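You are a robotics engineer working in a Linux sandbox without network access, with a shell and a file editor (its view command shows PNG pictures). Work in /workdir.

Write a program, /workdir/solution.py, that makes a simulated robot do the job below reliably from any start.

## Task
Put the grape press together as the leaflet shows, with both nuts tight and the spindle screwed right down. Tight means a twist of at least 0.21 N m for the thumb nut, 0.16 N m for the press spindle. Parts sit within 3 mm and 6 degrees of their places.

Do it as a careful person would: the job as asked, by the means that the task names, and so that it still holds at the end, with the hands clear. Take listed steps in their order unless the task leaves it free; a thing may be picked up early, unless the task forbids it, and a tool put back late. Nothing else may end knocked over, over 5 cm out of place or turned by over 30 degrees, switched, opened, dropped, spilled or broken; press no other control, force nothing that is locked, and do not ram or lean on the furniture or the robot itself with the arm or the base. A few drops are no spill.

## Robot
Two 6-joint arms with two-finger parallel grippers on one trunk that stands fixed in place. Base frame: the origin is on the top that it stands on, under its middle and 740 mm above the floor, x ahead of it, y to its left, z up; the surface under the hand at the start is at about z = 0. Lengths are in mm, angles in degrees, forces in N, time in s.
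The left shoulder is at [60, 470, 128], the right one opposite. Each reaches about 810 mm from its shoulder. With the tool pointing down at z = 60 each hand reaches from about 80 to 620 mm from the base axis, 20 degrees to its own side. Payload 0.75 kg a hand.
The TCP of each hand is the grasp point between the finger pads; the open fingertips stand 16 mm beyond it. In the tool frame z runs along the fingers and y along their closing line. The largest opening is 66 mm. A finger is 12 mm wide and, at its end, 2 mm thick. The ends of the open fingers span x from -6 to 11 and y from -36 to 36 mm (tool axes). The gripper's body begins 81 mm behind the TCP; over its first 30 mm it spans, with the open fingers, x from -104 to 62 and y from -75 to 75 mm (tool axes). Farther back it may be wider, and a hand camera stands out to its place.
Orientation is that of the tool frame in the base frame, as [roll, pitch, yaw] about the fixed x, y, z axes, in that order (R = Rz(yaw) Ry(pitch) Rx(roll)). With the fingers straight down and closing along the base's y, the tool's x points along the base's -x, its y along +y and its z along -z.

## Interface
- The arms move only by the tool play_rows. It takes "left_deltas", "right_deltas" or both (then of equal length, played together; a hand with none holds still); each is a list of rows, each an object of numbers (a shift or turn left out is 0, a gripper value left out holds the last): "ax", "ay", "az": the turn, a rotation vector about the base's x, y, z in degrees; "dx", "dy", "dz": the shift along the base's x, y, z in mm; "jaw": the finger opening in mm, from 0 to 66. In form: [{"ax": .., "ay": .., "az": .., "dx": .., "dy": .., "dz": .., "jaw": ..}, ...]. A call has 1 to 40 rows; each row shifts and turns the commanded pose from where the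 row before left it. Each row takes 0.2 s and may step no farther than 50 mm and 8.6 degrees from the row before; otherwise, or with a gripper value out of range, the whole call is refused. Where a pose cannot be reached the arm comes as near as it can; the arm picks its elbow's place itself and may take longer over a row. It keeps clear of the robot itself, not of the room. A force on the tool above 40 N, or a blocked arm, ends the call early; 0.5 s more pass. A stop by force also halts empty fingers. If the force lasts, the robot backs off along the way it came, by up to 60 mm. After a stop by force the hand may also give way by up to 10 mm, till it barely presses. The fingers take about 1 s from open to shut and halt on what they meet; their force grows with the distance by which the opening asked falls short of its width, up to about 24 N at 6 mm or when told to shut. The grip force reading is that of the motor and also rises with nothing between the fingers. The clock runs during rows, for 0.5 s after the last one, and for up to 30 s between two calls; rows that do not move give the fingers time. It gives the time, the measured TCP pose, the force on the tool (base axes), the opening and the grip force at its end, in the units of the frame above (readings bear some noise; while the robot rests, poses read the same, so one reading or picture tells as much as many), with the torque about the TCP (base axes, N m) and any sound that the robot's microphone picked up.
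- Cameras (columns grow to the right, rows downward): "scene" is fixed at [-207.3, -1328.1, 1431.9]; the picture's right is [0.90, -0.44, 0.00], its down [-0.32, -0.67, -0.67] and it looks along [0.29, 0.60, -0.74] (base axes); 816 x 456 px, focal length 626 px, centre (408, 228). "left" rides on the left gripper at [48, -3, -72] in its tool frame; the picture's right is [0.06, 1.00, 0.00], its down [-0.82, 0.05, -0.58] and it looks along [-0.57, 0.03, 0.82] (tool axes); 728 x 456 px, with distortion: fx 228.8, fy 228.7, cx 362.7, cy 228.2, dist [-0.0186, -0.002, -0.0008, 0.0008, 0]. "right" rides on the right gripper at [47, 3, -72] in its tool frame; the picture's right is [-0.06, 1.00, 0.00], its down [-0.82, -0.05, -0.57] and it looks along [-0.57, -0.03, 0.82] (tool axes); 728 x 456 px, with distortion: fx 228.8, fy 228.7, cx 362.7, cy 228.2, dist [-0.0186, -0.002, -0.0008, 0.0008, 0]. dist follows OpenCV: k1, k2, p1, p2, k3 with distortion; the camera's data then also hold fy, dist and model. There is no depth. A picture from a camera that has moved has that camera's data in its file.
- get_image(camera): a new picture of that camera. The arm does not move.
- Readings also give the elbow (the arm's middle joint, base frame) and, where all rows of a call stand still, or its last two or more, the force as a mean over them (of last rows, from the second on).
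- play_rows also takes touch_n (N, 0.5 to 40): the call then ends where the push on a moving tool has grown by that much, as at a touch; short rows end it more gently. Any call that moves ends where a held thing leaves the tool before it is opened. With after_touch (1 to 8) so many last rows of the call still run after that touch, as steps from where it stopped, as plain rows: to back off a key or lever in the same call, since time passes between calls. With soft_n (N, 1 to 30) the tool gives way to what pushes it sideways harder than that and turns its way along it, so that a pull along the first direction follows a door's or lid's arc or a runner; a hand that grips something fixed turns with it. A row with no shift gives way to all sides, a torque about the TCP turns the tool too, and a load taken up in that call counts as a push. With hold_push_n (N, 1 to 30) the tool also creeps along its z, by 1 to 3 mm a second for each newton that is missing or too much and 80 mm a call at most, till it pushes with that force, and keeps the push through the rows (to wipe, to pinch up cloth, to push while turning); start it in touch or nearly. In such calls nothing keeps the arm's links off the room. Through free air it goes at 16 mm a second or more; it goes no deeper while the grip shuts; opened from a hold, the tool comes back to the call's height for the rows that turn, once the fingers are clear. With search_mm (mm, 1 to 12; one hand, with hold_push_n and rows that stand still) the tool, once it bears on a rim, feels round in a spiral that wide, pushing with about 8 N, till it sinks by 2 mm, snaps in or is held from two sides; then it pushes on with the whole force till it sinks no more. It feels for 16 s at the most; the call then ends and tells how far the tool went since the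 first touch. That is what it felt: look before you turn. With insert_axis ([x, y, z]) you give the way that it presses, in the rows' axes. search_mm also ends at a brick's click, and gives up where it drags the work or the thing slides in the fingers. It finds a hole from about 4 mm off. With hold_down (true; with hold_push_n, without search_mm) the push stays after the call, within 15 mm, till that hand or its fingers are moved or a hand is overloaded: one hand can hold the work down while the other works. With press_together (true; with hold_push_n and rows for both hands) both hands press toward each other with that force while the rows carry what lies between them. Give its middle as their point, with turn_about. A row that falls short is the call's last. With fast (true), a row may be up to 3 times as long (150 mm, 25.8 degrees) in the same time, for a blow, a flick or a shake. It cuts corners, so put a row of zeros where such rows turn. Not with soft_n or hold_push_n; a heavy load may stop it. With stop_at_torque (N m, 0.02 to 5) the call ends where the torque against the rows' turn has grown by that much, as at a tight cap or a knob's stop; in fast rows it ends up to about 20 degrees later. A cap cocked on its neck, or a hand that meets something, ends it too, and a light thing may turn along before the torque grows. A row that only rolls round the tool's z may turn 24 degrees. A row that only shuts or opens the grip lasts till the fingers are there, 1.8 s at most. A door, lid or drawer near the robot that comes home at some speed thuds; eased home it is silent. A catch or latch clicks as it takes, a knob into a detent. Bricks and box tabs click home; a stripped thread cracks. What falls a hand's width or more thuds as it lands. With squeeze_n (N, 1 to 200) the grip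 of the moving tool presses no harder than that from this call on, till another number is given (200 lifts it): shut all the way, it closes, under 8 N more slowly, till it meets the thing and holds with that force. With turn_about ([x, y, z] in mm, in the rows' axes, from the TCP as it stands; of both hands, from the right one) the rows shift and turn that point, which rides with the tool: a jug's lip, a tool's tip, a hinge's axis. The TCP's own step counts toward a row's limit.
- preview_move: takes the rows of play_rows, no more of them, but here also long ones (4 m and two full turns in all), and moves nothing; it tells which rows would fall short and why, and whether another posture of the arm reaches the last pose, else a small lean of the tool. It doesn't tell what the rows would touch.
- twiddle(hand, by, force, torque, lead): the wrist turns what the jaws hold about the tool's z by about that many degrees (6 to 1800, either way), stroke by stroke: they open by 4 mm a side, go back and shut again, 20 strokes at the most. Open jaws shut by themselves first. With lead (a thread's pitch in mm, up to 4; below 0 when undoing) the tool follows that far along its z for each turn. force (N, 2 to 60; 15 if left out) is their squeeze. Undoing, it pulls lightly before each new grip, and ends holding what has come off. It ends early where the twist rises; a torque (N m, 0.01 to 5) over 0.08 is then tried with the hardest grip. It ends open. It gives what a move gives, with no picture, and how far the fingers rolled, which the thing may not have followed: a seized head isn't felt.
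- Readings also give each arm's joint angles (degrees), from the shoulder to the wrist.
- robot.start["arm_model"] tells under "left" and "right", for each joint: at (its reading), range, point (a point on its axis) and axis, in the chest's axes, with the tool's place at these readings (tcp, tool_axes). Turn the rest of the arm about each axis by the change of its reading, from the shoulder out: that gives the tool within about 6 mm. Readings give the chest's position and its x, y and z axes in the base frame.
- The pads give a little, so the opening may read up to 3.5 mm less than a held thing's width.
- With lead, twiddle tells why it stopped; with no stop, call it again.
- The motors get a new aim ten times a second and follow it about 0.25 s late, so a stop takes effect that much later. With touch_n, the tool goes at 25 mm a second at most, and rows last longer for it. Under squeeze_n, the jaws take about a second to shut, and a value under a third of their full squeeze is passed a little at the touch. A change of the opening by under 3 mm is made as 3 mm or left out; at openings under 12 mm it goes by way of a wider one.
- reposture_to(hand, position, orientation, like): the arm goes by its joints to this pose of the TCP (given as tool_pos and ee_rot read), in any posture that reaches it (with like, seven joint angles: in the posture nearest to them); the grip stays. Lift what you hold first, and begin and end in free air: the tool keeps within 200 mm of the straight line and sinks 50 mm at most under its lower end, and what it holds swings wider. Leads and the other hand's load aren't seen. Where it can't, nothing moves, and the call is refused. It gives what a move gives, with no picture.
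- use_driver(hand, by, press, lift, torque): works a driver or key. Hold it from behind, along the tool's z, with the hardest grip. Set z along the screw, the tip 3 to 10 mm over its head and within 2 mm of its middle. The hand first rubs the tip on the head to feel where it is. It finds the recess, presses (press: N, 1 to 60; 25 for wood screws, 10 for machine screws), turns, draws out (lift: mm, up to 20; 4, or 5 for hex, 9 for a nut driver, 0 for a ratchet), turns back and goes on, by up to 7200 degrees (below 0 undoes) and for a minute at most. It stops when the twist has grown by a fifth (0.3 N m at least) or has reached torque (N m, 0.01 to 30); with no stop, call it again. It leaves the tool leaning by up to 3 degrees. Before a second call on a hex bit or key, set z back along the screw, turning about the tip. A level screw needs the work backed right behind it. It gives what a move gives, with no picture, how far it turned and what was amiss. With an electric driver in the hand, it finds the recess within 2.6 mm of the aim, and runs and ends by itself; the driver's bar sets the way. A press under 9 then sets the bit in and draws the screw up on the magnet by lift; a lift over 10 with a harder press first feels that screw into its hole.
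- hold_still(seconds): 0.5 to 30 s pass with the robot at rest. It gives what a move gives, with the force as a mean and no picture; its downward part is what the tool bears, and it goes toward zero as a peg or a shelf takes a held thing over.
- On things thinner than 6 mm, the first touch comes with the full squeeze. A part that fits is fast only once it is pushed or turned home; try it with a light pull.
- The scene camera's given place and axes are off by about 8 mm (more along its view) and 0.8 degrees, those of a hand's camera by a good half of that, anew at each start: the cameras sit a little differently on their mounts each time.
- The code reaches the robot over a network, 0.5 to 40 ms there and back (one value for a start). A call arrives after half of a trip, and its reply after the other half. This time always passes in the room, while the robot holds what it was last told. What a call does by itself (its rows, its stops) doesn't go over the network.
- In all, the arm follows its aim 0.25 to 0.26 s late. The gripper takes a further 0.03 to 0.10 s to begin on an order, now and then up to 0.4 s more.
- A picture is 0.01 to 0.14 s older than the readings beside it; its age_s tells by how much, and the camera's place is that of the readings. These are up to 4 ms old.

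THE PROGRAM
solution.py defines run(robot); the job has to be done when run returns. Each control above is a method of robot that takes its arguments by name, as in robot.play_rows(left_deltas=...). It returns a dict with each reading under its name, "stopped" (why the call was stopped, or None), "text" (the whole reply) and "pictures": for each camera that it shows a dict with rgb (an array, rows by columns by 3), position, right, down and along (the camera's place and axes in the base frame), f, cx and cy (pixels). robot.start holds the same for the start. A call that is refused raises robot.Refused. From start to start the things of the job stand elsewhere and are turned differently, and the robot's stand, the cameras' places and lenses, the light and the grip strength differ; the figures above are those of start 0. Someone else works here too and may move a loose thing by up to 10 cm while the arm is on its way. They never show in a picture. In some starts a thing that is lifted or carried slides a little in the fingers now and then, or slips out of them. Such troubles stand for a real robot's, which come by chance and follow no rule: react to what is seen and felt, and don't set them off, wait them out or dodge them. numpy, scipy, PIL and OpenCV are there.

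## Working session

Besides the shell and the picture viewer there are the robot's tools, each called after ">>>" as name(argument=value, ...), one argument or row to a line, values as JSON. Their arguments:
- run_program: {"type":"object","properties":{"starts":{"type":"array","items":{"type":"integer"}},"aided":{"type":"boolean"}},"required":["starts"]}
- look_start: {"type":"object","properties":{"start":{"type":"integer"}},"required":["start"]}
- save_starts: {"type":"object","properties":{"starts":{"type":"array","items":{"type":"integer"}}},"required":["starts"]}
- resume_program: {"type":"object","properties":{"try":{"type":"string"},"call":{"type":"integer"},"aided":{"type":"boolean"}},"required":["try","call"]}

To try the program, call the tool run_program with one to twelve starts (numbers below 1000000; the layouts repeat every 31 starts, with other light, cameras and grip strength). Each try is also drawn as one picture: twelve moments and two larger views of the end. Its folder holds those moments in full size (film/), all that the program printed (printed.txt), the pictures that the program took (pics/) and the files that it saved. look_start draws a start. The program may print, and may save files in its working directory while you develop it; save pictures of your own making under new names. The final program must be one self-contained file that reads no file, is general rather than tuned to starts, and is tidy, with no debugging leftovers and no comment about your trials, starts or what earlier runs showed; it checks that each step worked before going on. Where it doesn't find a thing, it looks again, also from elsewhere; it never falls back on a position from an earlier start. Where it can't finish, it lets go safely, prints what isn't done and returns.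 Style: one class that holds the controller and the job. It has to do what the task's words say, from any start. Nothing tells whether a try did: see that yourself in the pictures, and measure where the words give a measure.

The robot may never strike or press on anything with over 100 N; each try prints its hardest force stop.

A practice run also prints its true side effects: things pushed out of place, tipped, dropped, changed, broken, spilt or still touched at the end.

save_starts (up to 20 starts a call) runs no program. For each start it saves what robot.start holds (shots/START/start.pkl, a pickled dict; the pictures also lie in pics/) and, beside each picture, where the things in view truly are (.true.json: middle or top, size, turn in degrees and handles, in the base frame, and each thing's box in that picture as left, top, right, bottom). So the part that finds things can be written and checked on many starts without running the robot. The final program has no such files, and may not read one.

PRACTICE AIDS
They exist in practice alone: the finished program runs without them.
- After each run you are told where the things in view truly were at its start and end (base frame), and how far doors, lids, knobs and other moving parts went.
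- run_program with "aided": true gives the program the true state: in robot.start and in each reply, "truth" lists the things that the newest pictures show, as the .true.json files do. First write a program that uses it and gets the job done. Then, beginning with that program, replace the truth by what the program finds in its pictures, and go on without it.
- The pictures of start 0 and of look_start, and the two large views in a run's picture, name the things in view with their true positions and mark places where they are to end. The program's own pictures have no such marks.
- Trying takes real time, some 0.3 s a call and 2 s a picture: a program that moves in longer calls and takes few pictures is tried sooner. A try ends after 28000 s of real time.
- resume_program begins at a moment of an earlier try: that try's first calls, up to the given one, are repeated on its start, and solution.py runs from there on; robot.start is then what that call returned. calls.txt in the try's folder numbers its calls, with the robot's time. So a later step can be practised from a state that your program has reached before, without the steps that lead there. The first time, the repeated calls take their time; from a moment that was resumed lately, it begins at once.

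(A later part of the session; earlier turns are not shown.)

```bash
cd /workdir/src; cat d_see.py e_hand.py
```

```text
# ---------------------------------------------------------------- pictures

def finger_shadow(gap):
    """Sets of points in the tool frame whose hulls cover the fingers and their carriages in the hand camera's picture."""
    blade = [(9.5, -1, 18), (-8, -1, 18), (9.5, 4, 18), (16, 14, -9), (23, 25, -33), (-30, 2, -45), (-30, 5, -80), (0, 7, -66)]
    carriage = [(27, 12, -42), (27, 200, -42), (-20, 200, -80), (-30, 5, -80)]
    return [np.add(points, (0, gap / 2, 0)) * (1, side, 1) for points in (blade, carriage) for side in (-1, 1)]


def make_view(picture, camera, tool, gap):
    view = Record(pose=camera, eye=camera[:3, 3], image=cv2.GaussianBlur(picture["rgb"].astype(np.float32), (0, 0), 0.6),
                  focal=np.array([picture["f"], picture.get("fy", picture["f"])]),
                  centre=np.array([picture["cx"], picture["cy"]]), lens=picture.get("dist", np.zeros(5)))
    cover = np.zeros(view.image.shape[:2], np.uint8)
    for finger in finger_shadow(gap):
        local = carry(inverse(camera) @ tool, finger)
        pixels = local[:, :2] / np.maximum(local[:, 2:], 2) * view.focal + view.centre
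        cv2.fillConvexPoly(cover, cv2.convexHull(pixels.astype(np.int32)), 1)
    cover[[0, -1]] = cover[:, [0, -1]] = 1
    view.free = cv2.dilate(cover, np.ones((5, 5), np.uint8)) == 0
    return view


def project(view, points):
    local = (points - view.eye) @ view.pose[:3, :3]
    x, y = np.clip(np.moveaxis(local[..., :2] / np.maximum(local[..., 2:], 1e-3), -1, 0), -2.4, 2.4)
    k1, k2, p1, p2 = view.lens[:4]
    square = x * x + y * y
    radial = 1 + k1 * square + k2 * square ** 2
    return view.centre + view.focal * np.stack([x * radial + 2 * p1 * x * y + p2 * (square + 2 * x * x),
                                                y * radial + 2 * p2 * x * y + p1 * (square + 2 * y * y)], -1)


def sample(image, pixels, smooth=cv2.INTER_LINEAR):
    return cv2.remap(image, pixels.astype(np.float32), None, smooth, borderMode=cv2.BORDER_REPLICATE)


def cell(view, pixels):
    """The row and column of each pixel, or of the nearest one in the picture."""
    return tuple(np.moveaxis(np.clip(pixels[..., ::-1].round(), 0, np.array(view.free.shape) - 1).astype(int), -1, 0))


def in_sight(view, pixels):
    return view.free[cell(view, pixels)]


def seek_edges(view, edges, radius):
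    """Looks across each edge for a step in colour; gives its pixel, the direction of search and the step's sign (0: none)."""
    pixels = project(view, edges[:, :3])
    along = project(view, edges[:, :3] + 0.2 * edges[:, 3:]) - pixels
    along /= length(along)[:, None] + 1e-9
    across = along[:, ::-1] * (-1, 1)
    steps = np.arange(-radius - 1, radius + 1.1, 0.5)
    track = pixels[:, None] + steps[:, None] * across[:, None]
    colour = sum(sample(view.image, track + k * along[:, None], cv2.INTER_CUBIC) for k in (-1, 0, 1)) / 3
    change = colour[:, 2:] - colour[:, :-2]
    slope = length(change)
    before, middle, after = slope[:, :-2], slope[:, 1:-1], slope[:, 2:]
    strength = middle / np.sqrt(colour[:, 2:-2].mean(2).clip(0) / 100 + 0.2)
    appeal = np.sqrt(strength) * ((middle >= before) & (middle > after)) * np.exp(-(steps[2:-2] / radius) ** 2)
    best = np.arange(len(edges)), appeal.argmax(1)
    curve = np.minimum(before - 2 * middle + after, -1e-6)[best]
    found = pixels + (steps[2:-2][best[1]] + np.clip(0.25 * (before - after)[best] / curve, -0.5, 0.5))[:, None] * across
    real = (appeal[best] > 0) & (strength[best] > 4) & in_sight(view, found)
    return found, across, real * np.sign(change[:, 1:-1][best].sum(1))


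def fit(view, own, guess, spread, others=(), start=None, radii=(7, 5, 3.5, 2.5, 2)):
    """Lays a shape's edges on the picture. spread is the doubt in the guess, as a twist in the shape's frame."""
    pose, stiffness = guess if start is None else start, np.diag(1 / np.square(spread))
    nudges = np.array([frame(step[:3], step[3:]) for step in np.eye(7, 6, -1) * 0.01])
    for radius in radii:
        if radius in (radii[0], radii[-2]):
            whole = visible_edges(own, carry(inverse(pose), view.eye))
            edges = whole[in_sight(view, project(view, carry(pose, whole[:, :3])))]
            if len(edges) and len(others):
                edges = edges[~hidden(view.eye, carry(pose, edges[:, :3]), others)]
            if len(edges) < 10:
                return NO_FIT
        found, across, sign = seek_edges(view, moved(pose, edges), radius)
        scale = max(0.45, radius / 5)
        for _ in range(3):
            misses = ((project(view, carry(pose @ nudges, edges[:, :3])) - found) * across).sum(-1)
            miss, slopes = misses[0], (misses[1:] - misses[0]) / 0.01
            weights = np.abs(sign) / (scale ** 2 + miss ** 2) * min(0.2, 20 / len(edges))
            weighted = slopes * weights
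            weighted -= np.outer(weighted @ sign, weights * sign) / (weights.sum() + 11)   # blur may swell what is bright
            information = weighted @ slopes.T
            step = -np.linalg.solve(information + stiffness, weighted @ miss + stiffness @ twist(inverse(guess) @ pose))
            pose = pose @ frame(step[:3], step[3:])
    return Record(pose=pose, match=np.mean(np.abs(sign) * np.exp(-(miss / 0.8) ** 2)), share=len(edges) / len(whole),
                  information=information, frame=pose, doubt=np.linalg.inv(information + stiffness))


NO_FIT = Record(pose=None, match=0.0, share=0.0)
LOOSE = (40, 40, 30, 6, 6, 10)
PLAN_STEP = 3.0
PLAN = np.stack(np.meshgrid(np.arange(-110, 780, PLAN_STEP), np.arange(-780, 700, PLAN_STEP), indexing="ij"), -1)


def covered(view, solids):
    """The pixels in which the solids show."""
    cover = np.zeros(view.free.shape, np.uint8)
    for pose, half, bore in solids:
        rim = circle(1, 1)[:, :3] if bore is not None else np.array(list(product((-1, 1), (-1, 1), (1,))))
        corners = np.vstack([rim, -rim]) * (half + 2)
        points = carry(pose, (corners + np.linspace(0, 1, 5)[:, None, None, None] * (corners[:, None] - corners)).reshape(-1, 3))
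        points = points[(points - view.eye) @ view.pose[:3, 2] > 0.35 * length(points - view.eye)]
        if len(points):
            cv2.fillConvexPoly(cover, cv2.convexHull(project(view, points).astype(np.int32)), 1)
    return cover > 0


def grain(image):
    """The slope of a picture as complex numbers of doubled angle, so that an edge reads alike from both sides."""
    slope = np.atleast_3d(cv2.Sobel(image, -1, 1, 0) + 1j * cv2.Sobel(image, -1, 0, 1)) / 8
    return (slope ** 2).sum(2)


def plan_view(view, height, others):
    """The picture laid on a level plane: each spot's tints and grain, and whether it is seen."""
    pixels = project(view, np.dstack([PLAN, np.full(PLAN.shape[:2], height)]))
    seen = in_sight(view, pixels) & (length(PLAN - view.eye[:2]) < 1.7 * (view.eye[2] - height))
    if seen.sum() < 200:
        return None
    rows, columns = (np.flatnonzero(seen.any(axis)) for axis in (1, 0))
    window = slice(rows[0], rows[-1] + 1), slice(columns[0], columns[-1] + 1)
    pixels, seen = pixels[window], seen[window]
    colour = sample(view.image, pixels) + 4
    tints = colour[seen] / colour[seen].mean(1, keepdims=True)
    colour /= np.median(tints[np.ptp(tints, axis=1) <= np.median(np.ptp(tints, axis=1))], axis=0)
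    red, green, blue = np.moveaxis(colour, -1, 0)
    reddish = np.clip((1 - green / red - 0.42) / 0.12, 0, 1)
    coloured = np.clip((1 - blue / red - 0.11) / 0.1, 0, 1)
    ground = cv2.morphologyEx(cv2.blur(red * seen, (3, 3)), cv2.MORPH_CLOSE, np.ones((17, 17), np.uint8)) + 1
    slope = grain(np.log(colour))
    return dict(spots=PLAN[window], seen=seen * (1 - sample(covered(view, others).astype(np.float32), pixels)),
                red=reddish, warm=coloured * (1 - reddish), coloured=coloured, grain=slope / (np.abs(slope) + 0.003),
                dark=np.clip((1 - red / ground - 0.12) / 0.4, 0, 1) * (1 - coloured),
                pale=np.clip((red / np.median(red[seen]) - 1.15) / 0.2, 0, 1) * (1 - coloured))


def likely_places(view, own, count, others=()):
    """Poses on the table at which the shape's patch of colour and its outline best match the picture."""
    tint, height, patch = own.patch
    plan = plan_view(view, height, others)
    if plan is None:
        return []

    def mean(layer, weights, total=None):
        weights = (weights / (total or weights.sum())).astype(np.float32)
        return cv2.filter2D((layer * plan["seen"]).astype(np.float32), -1, weights, borderType=cv2.BORDER_CONSTANT)

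    reach = int(max(length(pose[:2, 3]) + length(half[:2]) for pose, half, _ in patch) / PLAN_STEP) + 8
    grid = np.mgrid[-reach:reach + 1, -reach:reach + 1, 0:1].reshape(3, -1).T * PLAN_STEP
    yaws = np.arange(-own.period / 2, own.period / 2, 180 / reach) if own.period else [0.0]
    scores = []
    for yaw in yaws:
        figure, body = (gaps(carry(shift(z=z) @ about(2, -yaw), grid), solids).reshape(2 * reach + 1, -1)
                        for z, solids in ((0, patch), (height - 2, own.solids)))
        inner, outer, rim = figure < -1, (figure > 3) & (figure < 13), grain(np.clip(0.5 - body / PLAN_STEP, 0, 1))
        seen = mean(1, inner)
        score = mean(plan[tint], inner) - 0.5 * mean(plan[tint if tint in ("dark", "pale") else "coloured"], outer)
        score += sum(mean(part(plan["grain"]), part(rim), np.abs(rim).sum()) for part in (np.real, np.imag))
        scores.append(score / np.maximum(seen, 0.8) * (seen > 0.4) * (mean(plan[tint], inner) > 0.3))
    scores, places = np.array(scores), []
    while len(places) < count and scores.max() > 0.7:
        turn, row, column = np.unravel_index(scores.argmax(), scores.shape)
        spot = plan["spots"][row, column]
        places.append(shift(*spot) @ about(2, yaws[turn]))
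        alike = np.abs(wrapped(np.subtract(yaws, yaws[turn]), own.period or 360)) < 40
        scores[alike[:, None, None] & (length(plan["spots"] - spot) < 20)] = 0
    return places


def edge_distances(view, known):
    """For each of eight directions, each pixel's distance from an edge that the known shape does not explain."""
    image, explained = cv2.GaussianBlur(view.image, (0, 0), 0.8), np.zeros(view.free.shape, np.uint8)
    for pixel in project(view, visible_edges(known, view.eye)[:, :3]):
        cv2.circle(explained, pixel.round().astype(int).tolist(), 2, 1, -1)
    edges, angle = (cv2.Canny(image.astype(np.uint8), 16, 32) > 0) & view.free & (explained == 0), np.angle(grain(image))
    return np.array([cv2.distanceTransform(1 - np.uint8(edges & (np.cos(angle - way * np.pi / 4) > 0.8)), cv2.DIST_L2, 3)
                     for way in range(8)])


def fallen(own, last, solids, random, count=40000):
    """Poses in which a shape may have come down from its last one: straight below, or any way up on what is around."""
    body = random.choice(skin(own.solids)[:, :3], 60)
    grid = np.mgrid[-270:270:3, -270:270:3, 0:1].reshape(3, -1).T + last[:3, 3] * (1, 1, 0)
    skyline = np.zeros(len(grid))
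    for pose, half, bore in solids:
        under = gaps(grid + (0, 0, pose[2, 3]), [(pose, half, bore)]) < -2
        skyline = np.maximum(skyline, under * (pose[2, 3] + np.abs(pose[2, :3]) @ half))
    poses = np.tile(np.eye(4), (count, 1, 1))
    poses[:, :3, :3] = Rotation.from_quat(random.normal(size=(count, 4))).as_matrix()
    poses[:, :2, 3] = last[:2, 3] + random.normal(size=(count, 2)) * 55 - carry(poses, body).mean(1)[:, :2]
    points = carry(poses, body)
    cells = np.clip((points[..., :2] - grid[0, :2]) / 3 + 0.5, 0, 179).astype(int) @ (180, 1)
    poses[:, 2, 3] = (skyline[cells] - points[..., 2]).max(1)
    return np.vstack([poses, [shift(z=-drop) @ last for drop in range(0, 150, 2)]])


def climb(views, own, poses, random):
    """Shifts the best of many poses till the shape's edges meet those of the views; gives a few that differ."""
    centre = shift(*own.edges[:, :3].mean(0))
    edges = random.choice(np.vstack([visible_edges(own, 200 * np.array(eye)) for eye in product((-1, 1), repeat=3)]), 50)

    def scores(trials, blur):
        total = 0
        for view in views:
            pixels = project(view, carry(trials, edges[:, :3]))
            x, y = np.moveaxis(project(view, carry(trials, edges[:, :3] + edges[:, 3:])) - pixels, -1, 0)
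            way = np.round(np.arctan2(x, -y) * 8 / np.pi).astype(int) % 8
            total += np.exp(-view.distances[(way, *cell(view, pixels))] / blur).mean(-1)
        return total

    for count, blur in ((500, 9), (300, 7), (200, 5), (140, 4), (100, 3), (80, 2.5), (60, 2), (60, 1.5)):
        poses = poses[np.argsort(-scores(poses, blur))[:count]]
        steps = [frame(step[:3], 1.4 * step[3:]) for step in random.normal(size=(24, 6)) * blur * np.linspace(0, 0.8, 24)[:, None]]
        trials = poses[:, None] @ centre @ steps @ inverse(centre)
        poses = trials[np.arange(count), scores(trials, blur).argmax(1)]
    chosen = []
    for pose in poses[np.argsort(-scores(poses, blur))]:
        if all(length((pose @ centre - other @ centre)[:3, 3]) > 8 for other in chosen):
            chosen.append(pose)
    return chosen[:6]


def best_fit(view, own, guess, spread, tries, others=(), pivot=np.eye(4), enough=0.72):
    """Fits from the guess and from poses scattered round it; gives the best match.

    spread is a twist in the frame pivot, which is given in the shape's frame."""
    own, guess = joined([(own, inverse(pivot))]), guess @ pivot
    random, best = np.random.default_rng(0), NO_FIT
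    for attempt in range(tries):
        offset = random.normal(size=6) * np.minimum(spread, (5, 5, 5, 3, 3, 3)) * min(attempt / 3, 1)
        result = fit(view, own, guess, spread, others, start=guess @ frame(offset[:3], offset[3:]))
        best = max(best, result, key=merit)
        if best.match > enough:
            break
    if best is not NO_FIT:
        best.pose = best.pose @ inverse(pivot)
    return best


def merit(result):
    return result.match * min(result.share / 0.5, 1)


def doubt_at(pose, result):
    """The covariance of a fit, as that of a twist in the frame of this pose."""
    relative = inverse(pose) @ result.frame
    levers = np.array([twist(relative @ frame(step[:3], step[3:]) @ inverse(relative)) for step in 0.01 * np.eye(6)]) / 0.01
    return levers.T @ result.doubt @ levers + np.diag(np.square([0.1] * 3 + [0.05] * 3))


def fused(part, base, part_again, base_again):
    """The poses of a part and its base from one view, bettered by how the two stand to each other in a second view."""
    news = twist(inverse(part.pose) @ base.pose @ inverse(base_again.pose) @ part_again.pose)
    doubts = [doubt_at(part.pose, part), doubt_at(part.pose, base)]
    weighed = np.linalg.solve(sum(doubts) + doubt_at(part_again.pose, part_again) + doubt_at(part_again.pose, base_again), news)
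    own, other = (part.pose @ frame(step[:3], step[3:]) for step in (doubts[0] @ weighed, -doubts[1] @ weighed))
    return own, other @ inverse(part.pose) @ base.pose


def right_way_round(views, pan):
    """The pan's ring looks alike after each twelfth of a turn; this gives the turn that also suits its posts and spout."""
    results = [[fit(view, PAN, pan @ about(2, turn), (3, 3, 3, 1, 1, 1), radii=(4, 2.5, 2)) for turn in range(0, 360, 30)]
               for view in views]
    return 30 * np.sum([[(result.match - 0.45) * result.share for result in row] for row in results], axis=0).argmax()


def sighting(view, result):
    """A fit as the thing's pose in the camera frame, with the matrix that weighs a miss of it."""
    seen = inverse(view.pose) @ result.pose
    wobble = np.array([twist(inverse(seen) @ frame(w[:3], w[3:]) @ seen) for w in np.diag([0.5] * 3 + [0.1] * 3)])
    doubt = np.linalg.inv(result.information + 1e-4 * np.eye(6)) + wobble.T @ wobble
    return seen, np.linalg.cholesky(np.linalg.inv(doubt)).T


# ---------------------------------------------------------------- the hand and its grasps
# Balls are rows of a centre and a radius.

PAD, TIPS = np.array([3.5, 0, 10]), np.array([2.5, 0, 16])   # the middle of the pads and of their ends, in the tool frame
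WIDE = 66.0
FINGER_SECTIONS = np.array([(-70, -22, 22, 9, 28), (-45, -30, 28, 6, 25), (-20, -15, 17, 3, 16), (0, -7, 12.5, 1, 8),
                            (16, -2, 9.5, 0, 2.2)])   # at each z: from x, to x, from y, to y
BODY = np.array([(x, y, -92, 13) for x in (-17, 17) for y in range(-68, 69, 17)]
                + [(x, y, -104, 21) for x in (-50, -72, -94) for y in (-12, 12)]
                + [(52, 0, -86, 17), (62, 0, -108, 24), (-45, 0, -135, 32), (0, 0, -135, 45), (0, 0, -190, 42)], float)
FOREARM_BALLS = np.array([(x, 0, 0, 36) for x in range(0, 300, 40)], float)
ROBOT = [drum(52, (0, 900))] + [drum(radius, (0, top), shift(60, side * 470))
                                for side in (-1, 1) for radius, top in ((118, 45), (92, 120), (82, 165))]


@cache
def hand_balls(gap):
    """The hand, with a margin that grows toward the wrist."""
    balls = []
    for z in (16, 10, 3, -5, -14, -24, -35, -46, -58, -70):
        x0, x1, y0, y1 = (np.interp(z, FINGER_SECTIONS[:, 0], column) for column in FINGER_SECTIONS.T[1:])
        balls += [(x, side * (gap / 2 + y), z, 0)
                  for x, y, side in product(np.linspace(x0, x1, 2 + int((x1 - x0) / 14)), (y0, y1), (-1, 1))]
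    balls = np.vstack([balls, BODY])
    balls[:, 3] += np.clip(-0.05 * balls[:, 2], 0, 5)
    return balls


def hand_solids(gap):
    return [box((-115, 75), (-82, 82), (-190, -75))] + [
        box((x0, x1), (-gap / 2 - y, gap / 2 + y), z) for x0, x1, y, z in ((-30, 28, 28, (-75, -20)), (-15, 17, 16, (-20, 0)),
                                                                          (-7, 13, 8, (0, 16)))]


def skin(solids):
    """Balls of no radius along the solids' outer lines."""
    balls = []
    for pose, (x, y, z), bore in solids:
        edges = [circle(x, height)[::2] for height in np.linspace(-z, z, 2 + int(z / 7))] if bore is not None else [
            rectangle(x, y, -z)[::2], rectangle(x, y, z)[::2], uprights(x, y, (-z, z))[::4]]
        balls.append(carry(pose, np.vstack(edges)[:, :3]))
    return np.pad(np.vstack(balls), ((0, 0), (0, 1)))


def room(poses, balls, solids, table=True):
    """For each pose, how far the balls that ride on it are from the solids and from the table."""
    points = carry(poses, balls[:, :3])
    nearest = gaps(points.reshape(-1, 3), solids).reshape(points.shape[:-1])
    return ((np.minimum(nearest, points[..., 2]) if table else nearest) - balls[:, 3]).min(-1)


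def grasp(point, width, yaw=0, lean=0, roll=0, cost=0.0):
    """The pads' middle at a point of a part, with the hand leaning about the closing line and rolled across it."""
    return Record(pose=shift(*point) @ pointing(yaw, lean) @ about(0, roll) @ shift(*-PAD), width=width, lean=lean,
                  cost=cost + abs(lean) / 20 + (lean < 0) * 0.3)


def leaning(x, y, tips, width, leans, yaw=0, cost=0.0):
    """Grasps whose fingertips reach down to the height tips."""
    return [grasp((x, y, tips + 6 * (np.cos(np.radians(lean)) + np.sin(np.radians(abs(lean))))), width, yaw, lean, cost=cost)
            for lean in leans]


LEANS = (0, 10, 20, 30, 42, -12, -24, -36, -46)
STAVE.grasps = (leaning(0, 0, 71, 12, LEANS[:8]) + leaning(0, 0, 78, 12, (0, 10), cost=1.5)
                + leaning(0, 0, 73, 28, LEANS[:8], 90, cost=1.0) + leaning(0, 0, 68, 12, (48, 60, -48, -60), cost=1.0)
                + leaning(0, -4, 68, 28, (48, 60), 90, cost=1.0) + leaning(0, 4, 68, 28, (-48, -60), 90, cost=1.0))
DRAIN.grasps = leaning(0, 0, 16, 17, LEANS)
PLATE.grasps = leaning(0, 0, 60, 34, LEANS)
HOOP.grasps = leaning(0, 74.6, 9.5, 19, LEANS) + leaning(0, -74.6, 9.5, 19, LEANS)
BEAM.grasps = leaning(0, 0, 4, 32, LEANS)
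NUT.grasps = leaning(0, 0, 4, 30, LEANS) + leaning(0, 0, 4, 30, (3, 6), cost=3)
SPINDLE.grasps = [grasp((0, -26, BAR_HEIGHT), 9, yaw, lean, roll, cost=(yaw < 0) * 0.7)
                  for yaw, lean, roll in product((90, -90), (0, 20, -20), (-115, -90, -66, -52, 52, 66, 90, 115))]
# Threads: the heights at which a part begins to screw and is down; the fingertips' height on it, with its slack; the width at
# which it is turned; how far the fingers open and lift between strokes; and the twist in N m at which it is tight.
NUT.thread = Record(start=177.5, seat=NUT_SEAT, pitch=1.25, turns=6, grip=6.8, slack=1.8, width=30, opening=40, lift=0, tight=0.21)
SPINDLE.thread = Record(start=139.5, seat=SPINDLE_SEAT, pitch=2.0, turns=7, grip=65, slack=4, width=26, opening=45, lift=24, tight=0.16)


def camera_on(target, distance, turn):
    """The tool pose with this turn from which the camera sees the target well above the fingers."""
    return shift(*(target - carry(turn, np.array([48, 0, -72]) + distance * np.array([-0.12, 0, 1])))) @ turn


def symmetries(own):
    """The turns that leave a shape as it was."""
    turns = [about(2, turn) for turn in range(0, 360, own.period or 15)]
    return turns + [turn @ shift(z=90) @ about(0, 180) for turn in turns if own is STAVE]


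def target(base, seat, depth):
    """A place for a part: its seat on a base (None: the table) and how deep it enters there."""
    return Record(base=base, seat=seat, depth=depth)


def seat_of(place):
    return place.seat if place.base is None else place.base.pose @ place.seat


# Views of the pan for the calibration: swing, lean and roll of the hand, and the camera's distance.
PAN_VIEWS = ((0, 15, 0, 330), (-40, 25, 60, 330), (0, 15, 120, 310), (0, 35, 0, 360), (40, 25, -60, 330), (0, 15, -120, 310),
             (0, 0, -20, 290), (60, 25, 0, 340), (-60, 25, 20, 340), (0, 10, 75, 300), (0, 10, -75, 300), (0, 25, 0, 420))


MOST_SETBACKS = 10   # in a row


class Setback(Exception):
    """A step went wrong; it may be tried again."""


def looks_of(own):
    """The ways in which a loose shape may lie on the table."""
    return LYING_STAVES if own is STAVE else [LYING_SPINDLE] if own is SPINDLE else [own]


STOCK = (("right", "rack", RACK), ("left", "rack", RACK), ("left", "hoop", HOOP), ("left", "beam", BEAM),
         ("left", "thumb nut", NUT), ("left", "thumb nut", NUT), ("right", "pressing plate", PLATE),
         ("right", "block", BLOCK), ("right", "spindle", SPINDLE), ("right", "drain board", DRAIN))
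```

```bash
cd /workdir/src; cat f_move.py g_look.py
```

```text
class Assembler:
    """Drives both arms, keeps track of the things on the table and does the job."""

    def __init__(self, robot):
        self.robot, self.random = robot, np.random.default_rng(1)
        self.things, self.pan = [], None
        self.unknown = [box((100, 800), (-700, 700), (0, 195)), box((640, 900), (-450, 450), (0, 270))]   # yet to be seen
        self.arms = {side: Record(side=side, outward=np.sign(pose[1, 3]), calibration=np.zeros(21), lead=LEAD.copy(),
                                  aim=None, sure=False, held=None, grip=None, parked=False, watching=False)
                     for side, pose in SHOULDER.items()}
        self.sense(robot.start)
        for arm in self.arms.values():
            picture = robot.start["pictures"][arm.side]
            camera = frame(picture["position"])
            camera[:3, :3] = Rotation.from_matrix(np.c_[picture["right"], picture["down"], picture["along"]]).as_matrix()
            arm.mount = inverse(links(arm.side, arm.joints)[2]) @ camera

    # ------------------------------------------------------------ moving

    def sense(self, reply):
        for side, arm in self.arms.items():
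            reading = frame(reply[f"{side}_tool_pos"])
            reading[:3, :3] = Rotation.from_euler("xyz", reply[f"{side}_ee_rot"], degrees=True).as_matrix()
            arm.joints, arm.gap, arm.torque = solve(side, reading), reply[f"{side}_finger_gap"], reply[f"{side}_ft_torque"]
        return reply

    def tool(self, arm, joints=None):
        return true_links(arm.side, arm.joints if joints is None else joints, arm.calibration)[2]

    def posture(self, arm, tool, give=0.0, point=PAD):
        """The joints that put the tool at this pose, or None. To reach it, it may lean by give about its point."""
        spot = carry(tool, point)
        outward = shift(*spot) @ about(2, heading(spot - SHOULDER[arm.side][:3, 3]))
        for lean in np.linspace(0, give, int(np.ceil(give / 2)) + 1):
            joints = solve(arm.side, shift(*-arm.calibration[12:15]) @ outward @ about(1, -lean) @ inverse(outward) @ tool)
            joints -= joint_errors(joints, arm.calibration)
            if joint_room(arm.side, joints) >= 0:
                return joints
        return None

    def reaching(self, arm, tool, give=0.0, point=PAD):
        if (joints := self.posture(arm, tool, give, point)) is None:
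            raise Setback("a place is out of reach")
        return joints

    def other(self, arm):
        return self.arms["left" if arm.side == "right" else "right"]

    def leads(self, arm, joints):
        heavy = arm.held is not None and arm.held.name not in ("stave", "thumb nut")
        return arm.lead + (LEAD_PER_MM + heavy * LOAD_PER_MM) * apart(links(arm.side, joints)[2], SHOULDER[arm.side])

    def idle_aim(self, arm, joints):
        """The aim that leaves the arm at rest at these joints."""
        return np.clip(joints + self.leads(arm, joints).mean(0), JOINT_LOW[arm.side] - 0.5, JOINT_HIGH[arm.side] + 0.5)

    def take_aim(self, arm):
        """Makes the commanded pose known again, by commanding the one that the arm is in. For free air only."""
        aim = self.idle_aim(arm, arm.joints)
        pose = links(arm.side, aim)[2]
        try:
            self.sense(self.robot.reposture_to(hand=arm.side, position=pose[:3, 3].tolist(), orientation=Rotation.from_matrix(
                pose[:3, :3]).as_euler("xyz", degrees=True).tolist()))
        except self.robot.Refused:
            arm.aim = aim if arm.aim is None else arm.aim
        else:
            arm.aim, arm.sure = aim, True

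    def send(self, arm, aims, jaw=None, **options):
        """Commands the jaw if it is given, then the joints to these aims, one a row; tells whether the rows ran to their end."""
        rows, command = [] if jaw is None else [{"jaw": float(jaw)}], links(arm.side, arm.aim)[2]
        for aim in aims:
            more, command = rows_between(command, links(arm.side, aim)[2])
            rows += more
        arm.aim = solve(arm.side, command)
        for first in range(0, len(rows), 40):
            reply = self.sense(self.robot.play_rows(**{f"{arm.side}_deltas": rows[first:first + 40]}, **options))
            if reply["stopped"] or "out of reach" in reply["text"]:
                arm.aim, arm.sure = arm.joints.copy(), False
                return False
        return True

    def play(self, arm, path, learn=False, rest=False, **options):
        """Takes the joints along a path. Each joint's aim leads it by its friction and by its sag.

        With learn the leads are bettered by how far the joints fall short; with rest the arm is kept from creeping on."""
        resting, aims, way = arm.joints.copy(), [arm.aim], np.zeros(6)
        for joints in path:
            go, (back, on) = np.abs(joints - resting) > SMALLEST_TURN, self.leads(arm, joints)
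            way[go], resting[go] = np.sign(joints - resting)[go], joints[go]
            aims.append(np.where(go, joints + np.where(way > 0, on, back), aims[-1]))
        ran = self.send(arm, aims[1:] + rest * [aims[-1], aims[-1], self.idle_aim(arm, resting)], **options)
        if ran and learn:
            lesson = np.array([way < 0, way > 0]) * np.clip(resting - arm.joints, -1, 1)
            arm.lead = LEAD + np.clip(0.9 * (arm.lead - LEAD) + 0.45 * lesson, -1.5, 1.5)
        return ran

    def relax(self, arm):
        """Stops pressing on what the hand touches."""
        self.send(arm, [self.idle_aim(arm, arm.joints)])

    def paced(self, arm, start, goal, step):
        """The shares of a way, one for each row, at so many mm a row, with a gentle start and end."""
        tools = links(arm.side, np.linspace(start, goal, 9))[2]
        moves = twist(inverse(tools[:-1]) @ tools[1:])
        count = int(np.ceil(max(length(moves[:, :3]).sum() / step, length(moves[:, 3:]).sum() / 7, 1)))
        if count < 3:
            return np.linspace(0, 1, count + 1)[1:]
        return np.r_[np.linspace(0.5 / count, 1 - 0.5 / count, count), 1 - 0.12 / count, 1]

    def glide(self, arm, goal, step=12.0, rest=False):
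        """Moves the tool in a straight line to these joints."""
        ends = links(arm.side, [arm.joints, goal])[2]
        return self.play(arm, [solve(arm.side, between(*ends, share)) for share in self.paced(arm, arm.joints, goal, step)], rest=rest)

    def spare_wrist(self, arm, joints, point, slack):
        """The joints, but with wrist joints left alone that are within slack, since they move in jerks.

        The first three joints make up for it at the tool's point."""
        spared = np.where((np.abs(joints - arm.joints) < slack) & (np.arange(6) > 2), arm.joints, joints)
        for _ in range(3):
            spots = carry(self.tool(arm, spared + 0.01 * np.eye(4, 6, -1)), point)
            spared[:3] += np.linalg.solve((spots[1:] - spots[0]).T / 0.01, carry(self.tool(arm, joints), point) - spots[0])
        return spared if joint_room(arm.side, spared) > -0.6 else joints

    def settle(self, arm, joints, tolerance=1.5, point=PAD):
        for _ in range(4):
            goal = self.spare_wrist(arm, joints, point, 1.0)
            if (goal[3:] == arm.joints[3:]).all() and length(
                    carry(self.tool(arm, goal), point) - carry(self.tool(arm), point)) < tolerance:
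                break
            self.play(arm, [goal], learn=True)

    def set_jaw(self, arm, opening, **options):
        if abs(opening - arm.gap) > 2:
            self.sense(self.robot.play_rows(**{f"{arm.side}_deltas": [{"jaw": float(opening)}]}, **options))

    # ------------------------------------------------------------ keeping clear

    def solids(self, without=()):
        things = [thing for thing in self.things if not thing.lost or thing.name in ("pan", "rack")]
        return [solid for thing in things if all(thing is not other for other in without) for solid in placed(thing.pose, thing.shape.solids)]

    def obstacles(self, arm, without=()):
        """All but the table that the arm has to keep clear of. The wall on the left stands beyond the parts."""
        wall = max([590] + [carry(thing.pose, thing.shape.edges[:, :3])[:, 1].max() + 45 for thing in self.things])
        return (self.solids([*without, arm.held]) + ROBOT + self.unknown + [box((-400, 1200), (wall, 1000), (0, 1200))])

    def other_arm(self, arm):
        other = self.other(arm)
        elbow, _, tool = true_links(other.side, other.joints, other.calibration)
        return [box((-40, 340), (-40, 40), (-40, 40), elbow)] + placed(tool, hand_solids(other.gap))

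    def clearance(self, arm, joints, solids):
        elbow, _, tool = true_links(arm.side, joints, arm.calibration)
        balls = hand_balls(round(arm.gap))
        if arm.held:
            balls = np.vstack([balls, skin(placed(arm.grip, arm.held.shape.solids))])
        return np.minimum(room(tool, balls, solids), room(elbow, FOREARM_BALLS, solids))

    def route(self, arm, goal):
        """Postures through which the arm gets to these joints with room to spare, or None."""
        solids, start = self.obstacles(arm) + self.other_arm(arm), arm.joints
        ends = self.tool(arm, np.array([start, goal]))[:, :3, 3]
        spare = self.clearance(arm, np.array([start, goal]), solids) - 1.5
        checked = {}

        def free(a, b):
            if (key := (a.tobytes(), b.tobytes())) not in checked:
                path = np.linspace(a, b, len(self.paced(arm, a, b, 14)) * 3 // 2 + 2)
                away = length(self.tool(arm, path)[:, None, :3, 3] - ends)
                needed = np.minimum((spare + 0.2 * away).min(1), 24)
                checked[key] = all((self.clearance(arm, path[k::4], solids) >= needed[k::4]).all() for k in (2, 0, 1, 3)
                                   if k < len(path))
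            return checked[key]

        def raised(joints, angle):
            return np.clip(joints + angle * np.array([0, -1, 0, 0, 0.5, 0]), JOINT_LOW[arm.side], JOINT_HIGH[arm.side])

        def detours():
            for up, down in sorted(product((0, 6, 12, 20, 30, 42), repeat=2), key=sum):
                yield [raised(joints, angle) for joints, angle in ((start, up), (goal, down)) if angle]
            for _ in range(150):
                yield [raised(joints + self.random.normal(size=6) * (6, 6, 12, 0, 10, 15), self.random.uniform(0, 35))
                       for joints in (start, goal)]

        for vias in detours():
            stops = [start, *vias, goal]
            legs = list(zip(stops, stops[1:]))
            if all(free(a, b) for a, b in legs[::2] + legs[1::2]):
                return stops
        return None

    def travel(self, arm, goal):
        """Goes through free air to these joints, after the other arm has made way."""
        if not (self.other(arm).parked or self.other(arm).watching or arm.watching):
            self.park(self.other(arm))
        if not arm.sure:
            self.take_aim(arm)
        stops = self.route(arm, goal)
        if stops is None:
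            raise Setback("no free way for the arm")
        arm.parked = False
        path = [a + share * (b - a) for a, b in zip(stops, stops[1:]) for share in self.paced(arm, a, b, 32)]
        if not self.play(arm, path, learn=True):
            raise Setback("the arm was stopped on its way")

    def park(self, arm):
        arm.parked = True
        try:
            self.travel(arm, self.posture(arm, shift(290, 420 * arm.outward, 300) @ pointing(-15 * arm.outward)))
        except Setback:
            arm.parked = False
            raise
        arm.parked = True

    # ------------------------------------------------------------ seeing

    def snap(self, arm):
        picture = self.robot.get_image(camera=arm.side)["pictures"][arm.side]
        return Record(arm=arm, picture=picture, joints=arm.joints, gap=arm.gap)

    def view(self, shot):
        arm, tool = shot.arm, self.tool(shot.arm, shot.joints)
        return make_view(shot.picture, tool @ arm.mount @ frame(arm.calibration[15:18], arm.calibration[18:]), tool, shot.gap)

    def vantage(self, arm, target, distance, swing=0, lean=0, roll=0):
        """Joints from which the camera sees the target, as near to the asked side, lean and roll as can be."""
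        facing = heading(np.subtract(target[:2], SHOULDER[arm.side][:2, 3])) + swing
        solids = self.obstacles(arm)
        trials = product((0, 10, -10, 20, -20, 32, -32, 44), (0, 45, -45, 90, -90), (0, 40, 80, 130))
        for more, turn, back in sorted(trials, key=lambda trial: np.abs(trial) @ (1, 0.2, 0.3)):
            joints = self.posture(arm, camera_on(target, distance + back, pointing(facing + turn, lean + more) @ about(2, roll)))
            if joints is not None and self.clearance(arm, joints, solids) > 25:
                return joints
        raise Setback("no place to look from")

    def look_at(self, arm, target, distance, **stance):
        self.travel(arm, self.vantage(arm, np.array(target, float), distance, **stance))
        return self.snap(arm)

    def survey(self, arm, y):
        """Pictures of a strip of the table on this arm's side."""
        shots = []
        for x in (90, 260, 430, 590):
            with suppress(Setback):
                swing = -heading((x - 60, arm.outward * (y - 470)))
                shots.append(self.look_at(arm, (x, arm.outward * y, 0), 400, swing=swing, lean=(x - 260) / 20))
        return shots

    def calibrate(self, shots):
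        """Works out how the arms and their cameras are truly bent, from the fingertips and from views of the pan."""
        mounts, sightings, pan = {side: arm.mount for side, arm in self.arms.items()}, [], None

        def update():
            nonlocal pan
            calibrations, pan = calibrated(mounts, sightings)
            for side, arm in self.arms.items():
                arm.calibration = calibrations[side]

        def learn(shot, known):
            view = self.view(shot)
            guesses = [pan] if known else likely_places(view, PAN, 3 if pan is None else 1)
            if pan is not None:
                guesses = [shift(*guess[:3, 3]) @ level(shift(*-pan[:3, 3]) @ pan) for guess in guesses]
            result = max((best_fit(view, PAN, guess, LOOSE, 20) for guess in guesses), key=merit, default=NO_FIT)
            if result.match < 0.55 or result.share < 0.45:
                return False
            sightings.append((shot.arm.side, shot.joints, *sighting(view, result)))
            update()
            return True

        for arm in self.arms.values():
            best = NO_FIT
            for shot in (shot for shot in shots if shot.arm is arm and best.match < 0.85):
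                view = self.view(shot)
                view.free[:] = True
                result = best_fit(view, finger_shape(shot.gap), self.tool(arm, shot.joints), (6, 6, 6, 0.3, 0.3, 0.3), 60, enough=0.9)
                if result.match > best.match:
                    best, seen = result, sighting(view, result)
            if best.match > 0.5:
                sightings.append((arm.side, None, *seen))
        of_fingers, useful = len(sightings), []
        for arm in self.arms.values():
            good = []
            for swing, lean, roll, distance in PAN_VIEWS:
                with suppress(Setback):
                    middle = (340, -30) if pan is None else pan[:2, 3]
                    shot = self.look_at(arm, (*middle, RING_TOP), distance, swing=swing, lean=lean, roll=roll)
                    good += [shot] * learn(shot, len(good) > 2)
                if len(good) == 8:
                    break
            if len(good) < 4:
                raise Setback("the pan was not found")
            useful += good
        if turn := right_way_round(map(self.view, useful), pan):
            pan = pan @ about(2, turn)
            sightings[of_fingers:] = [(shot.arm.side, shot.joints, *sighting(view, best_fit(view, PAN, pan, LOOSE, 6)))
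                                      for shot in useful for view in [self.view(shot)]]
            update()
        self.pan = self.add("pan", PAN, pan)

    def add(self, name, own, pose, base=None):
        self.things.append(Record(name=name, shape=own, pose=pose, base=base, firm=base is not None, rest=np.eye(4),
                                  lost=False, tried=[]))
        return self.things[-1]

    def relocate(self, thing, pose):
        """Moves a thing in the mind, with all that stands on it."""
        change = pose @ inverse(thing.pose)
        for member in self.things:
            if member is thing or member.base is thing:
                member.pose = change @ member.pose

    def behold(self, view, thing, doubt=3.0, tries=4, others=()):
        """Fits a thing that stands on the table, with all that is firm on it; gives the fit, or None if it is not seen."""
        members = [member for member in self.things if member is thing or member.base is thing and member.firm]
        own = joined([(member.shape, thing.rest @ inverse(thing.pose) @ member.pose) for member in members])
        ground = self.grounded(thing) @ inverse(thing.rest)
        tipping = 5.0 if thing.shape is SPINDLE or ground[2, 3] > 1 else max(0.7, doubt / 8)
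        result = best_fit(view, own, ground, (doubt, doubt, max(2.5, doubt / 2), tipping, tipping, doubt / 2), tries,
                          self.solids(members) + list(others))
        if result.match < (0.42 if thing.shape is SPINDLE else 0.52) or result.share < 0.12:
            return None
        result.pose = result.pose @ thing.rest
        return result

    def observe(self, view, thing, doubt=3.0, tries=4):
        if result := self.behold(view, thing, doubt, tries):
            self.relocate(thing, result.pose)
        return result

    def stand_by(self, arm, spot):
        """Has the other hand's camera watch this spot from the side."""
        watcher = self.other(arm)
        facing, solids = heading(spot - SHOULDER[watcher.side][:3, 3]), self.obstacles(watcher) + self.other_arm(watcher)
        points = spot + 30 * np.array(list(product((-1, 1), repeat=3)))
        stances = []
        for swing, lean, distance in product(range(-75, 76, 15), (35, 45, 55, 65), (250, 290, 330)):
            tool = camera_on(spot, distance, pointing(facing + swing, lean))
            joints = self.posture(watcher, tool)
            if joints is not None and self.clearance(watcher, joints, solids) > 29:
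                blind = hidden(carry(tool, (48, 0, -72)), points, self.other_arm(watcher)).mean()
                stances.append((100 * blind + abs(swing) / 6 + abs(lean - 55) / 3 + distance / 8, joints))
        watcher.watching = True
        for _, joints in sorted(stances, key=lambda stance: stance[0])[:4]:
            with suppress(Setback):
                return self.travel(watcher, joints)
        watcher.watching = False

    def candidates(self, shots, own, others):
        results = [best_fit(view, own, guess, (15, 15, 3, 1, 1, 10), 3, others)
                   for view in map(self.view, shots) for guess in likely_places(view, own, 3, others)]
        chosen = []
        for result in sorted(results, key=merit, reverse=True):
            if merit(result) > 0.25 and all(apart(result.pose, other.pose) > 20 for other in chosen):
                chosen.append(result)
        return chosen

    def nearest_arm(self, pose):
        return self.arms["left" if pose[1, 3] > 0 else "right"]

    def surveys(self, arm):
        """Sets of pictures of the whole table, strip by strip, from this arm's side on."""
        for side, y in product((arm, self.other(arm)), (330, 140, 520)):
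            yield self.survey(side, y)

    def confirm(self, own, guess, others):
        """Looks closely at a shape that seems to be on the table; gives its pose if it is there."""
        distance = 240 + 0.6 * np.ptp(own.edges[:, :3], axis=0).max()
        with suppress(Setback):
            view = self.view(self.look_at(self.nearest_arm(guess), carry(guess, (0, 0, own.patch[1])), distance))
            guesses = [guess] + [place for place in likely_places(view, own, 3, others) if apart(place, guess) < 60]
            result = max((best_fit(view, own, place, (10, 10, 3, 2, 2, 10), 5, others) for place in guesses), key=merit)
            if merit(result) > (0.5 if own is LYING_SPINDLE else 0.6) and abs(result.pose[2, 3]) < 9:
                return result.pose
        return None

    def find(self, arm, looks, outlooks, without=()):
        """Finds one of these shapes on the table, by sets of pictures and most likely on this arm's side; gives it and its pose."""
        others = self.solids(without)
        for shots in outlooks:
            found = [(merit(result) + 0.1 * (self.nearest_arm(result.pose) is arm), own, result.pose)
                     for own in looks for result in self.candidates(shots, own, others)]
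            for _, own, guess in sorted(found, key=lambda item: -item[0])[:3]:
                if (pose := self.confirm(own, guess, others)) is not None:
                    return own, pose
        return None, None

    def find_stray(self, thing, shots):
        """Finds a thing that fell and does not lie flat on the table; gives its shape and its pose."""
        views, near = list(map(self.view, shots)), [other for other in self.things if not other.lost and apart(other.pose, thing.pose) < 330]
        for view in views:
            for other in (other for other in near if other.base is None):
                self.observe(view, other)
            view.distances = edge_distances(view, joined([(other.shape, other.pose) for other in near or [self.pan]]))
        found, others = [], self.solids()
        holes = self.vacant(thing, self.slots() + self.pockets()) if thing.shape is STAVE else []
        guesses = [seat for seat in map(seat_of, holes) if apart(seat, thing.pose) < 50]
        for guess in guesses + climb(views, thing.shape, fallen(thing.shape, thing.pose, others, self.random), self.random):
            results = sorted((best_fit(view, thing.shape, guess, (3, 3, 3, 4, 4, 4), 5, others) for view in views), key=merit)
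            if results[-1] is not NO_FIT and self.vacant(thing, [target(None, results[-1].pose, 0)], -4):
                found.append((sum(map(merit, results[-2:])), results[-1].pose))
        score, pose = max(found, key=lambda item: item[0], default=(0, None))
        return (thing.shape, pose) if score > 1.0 else (None, None)
```

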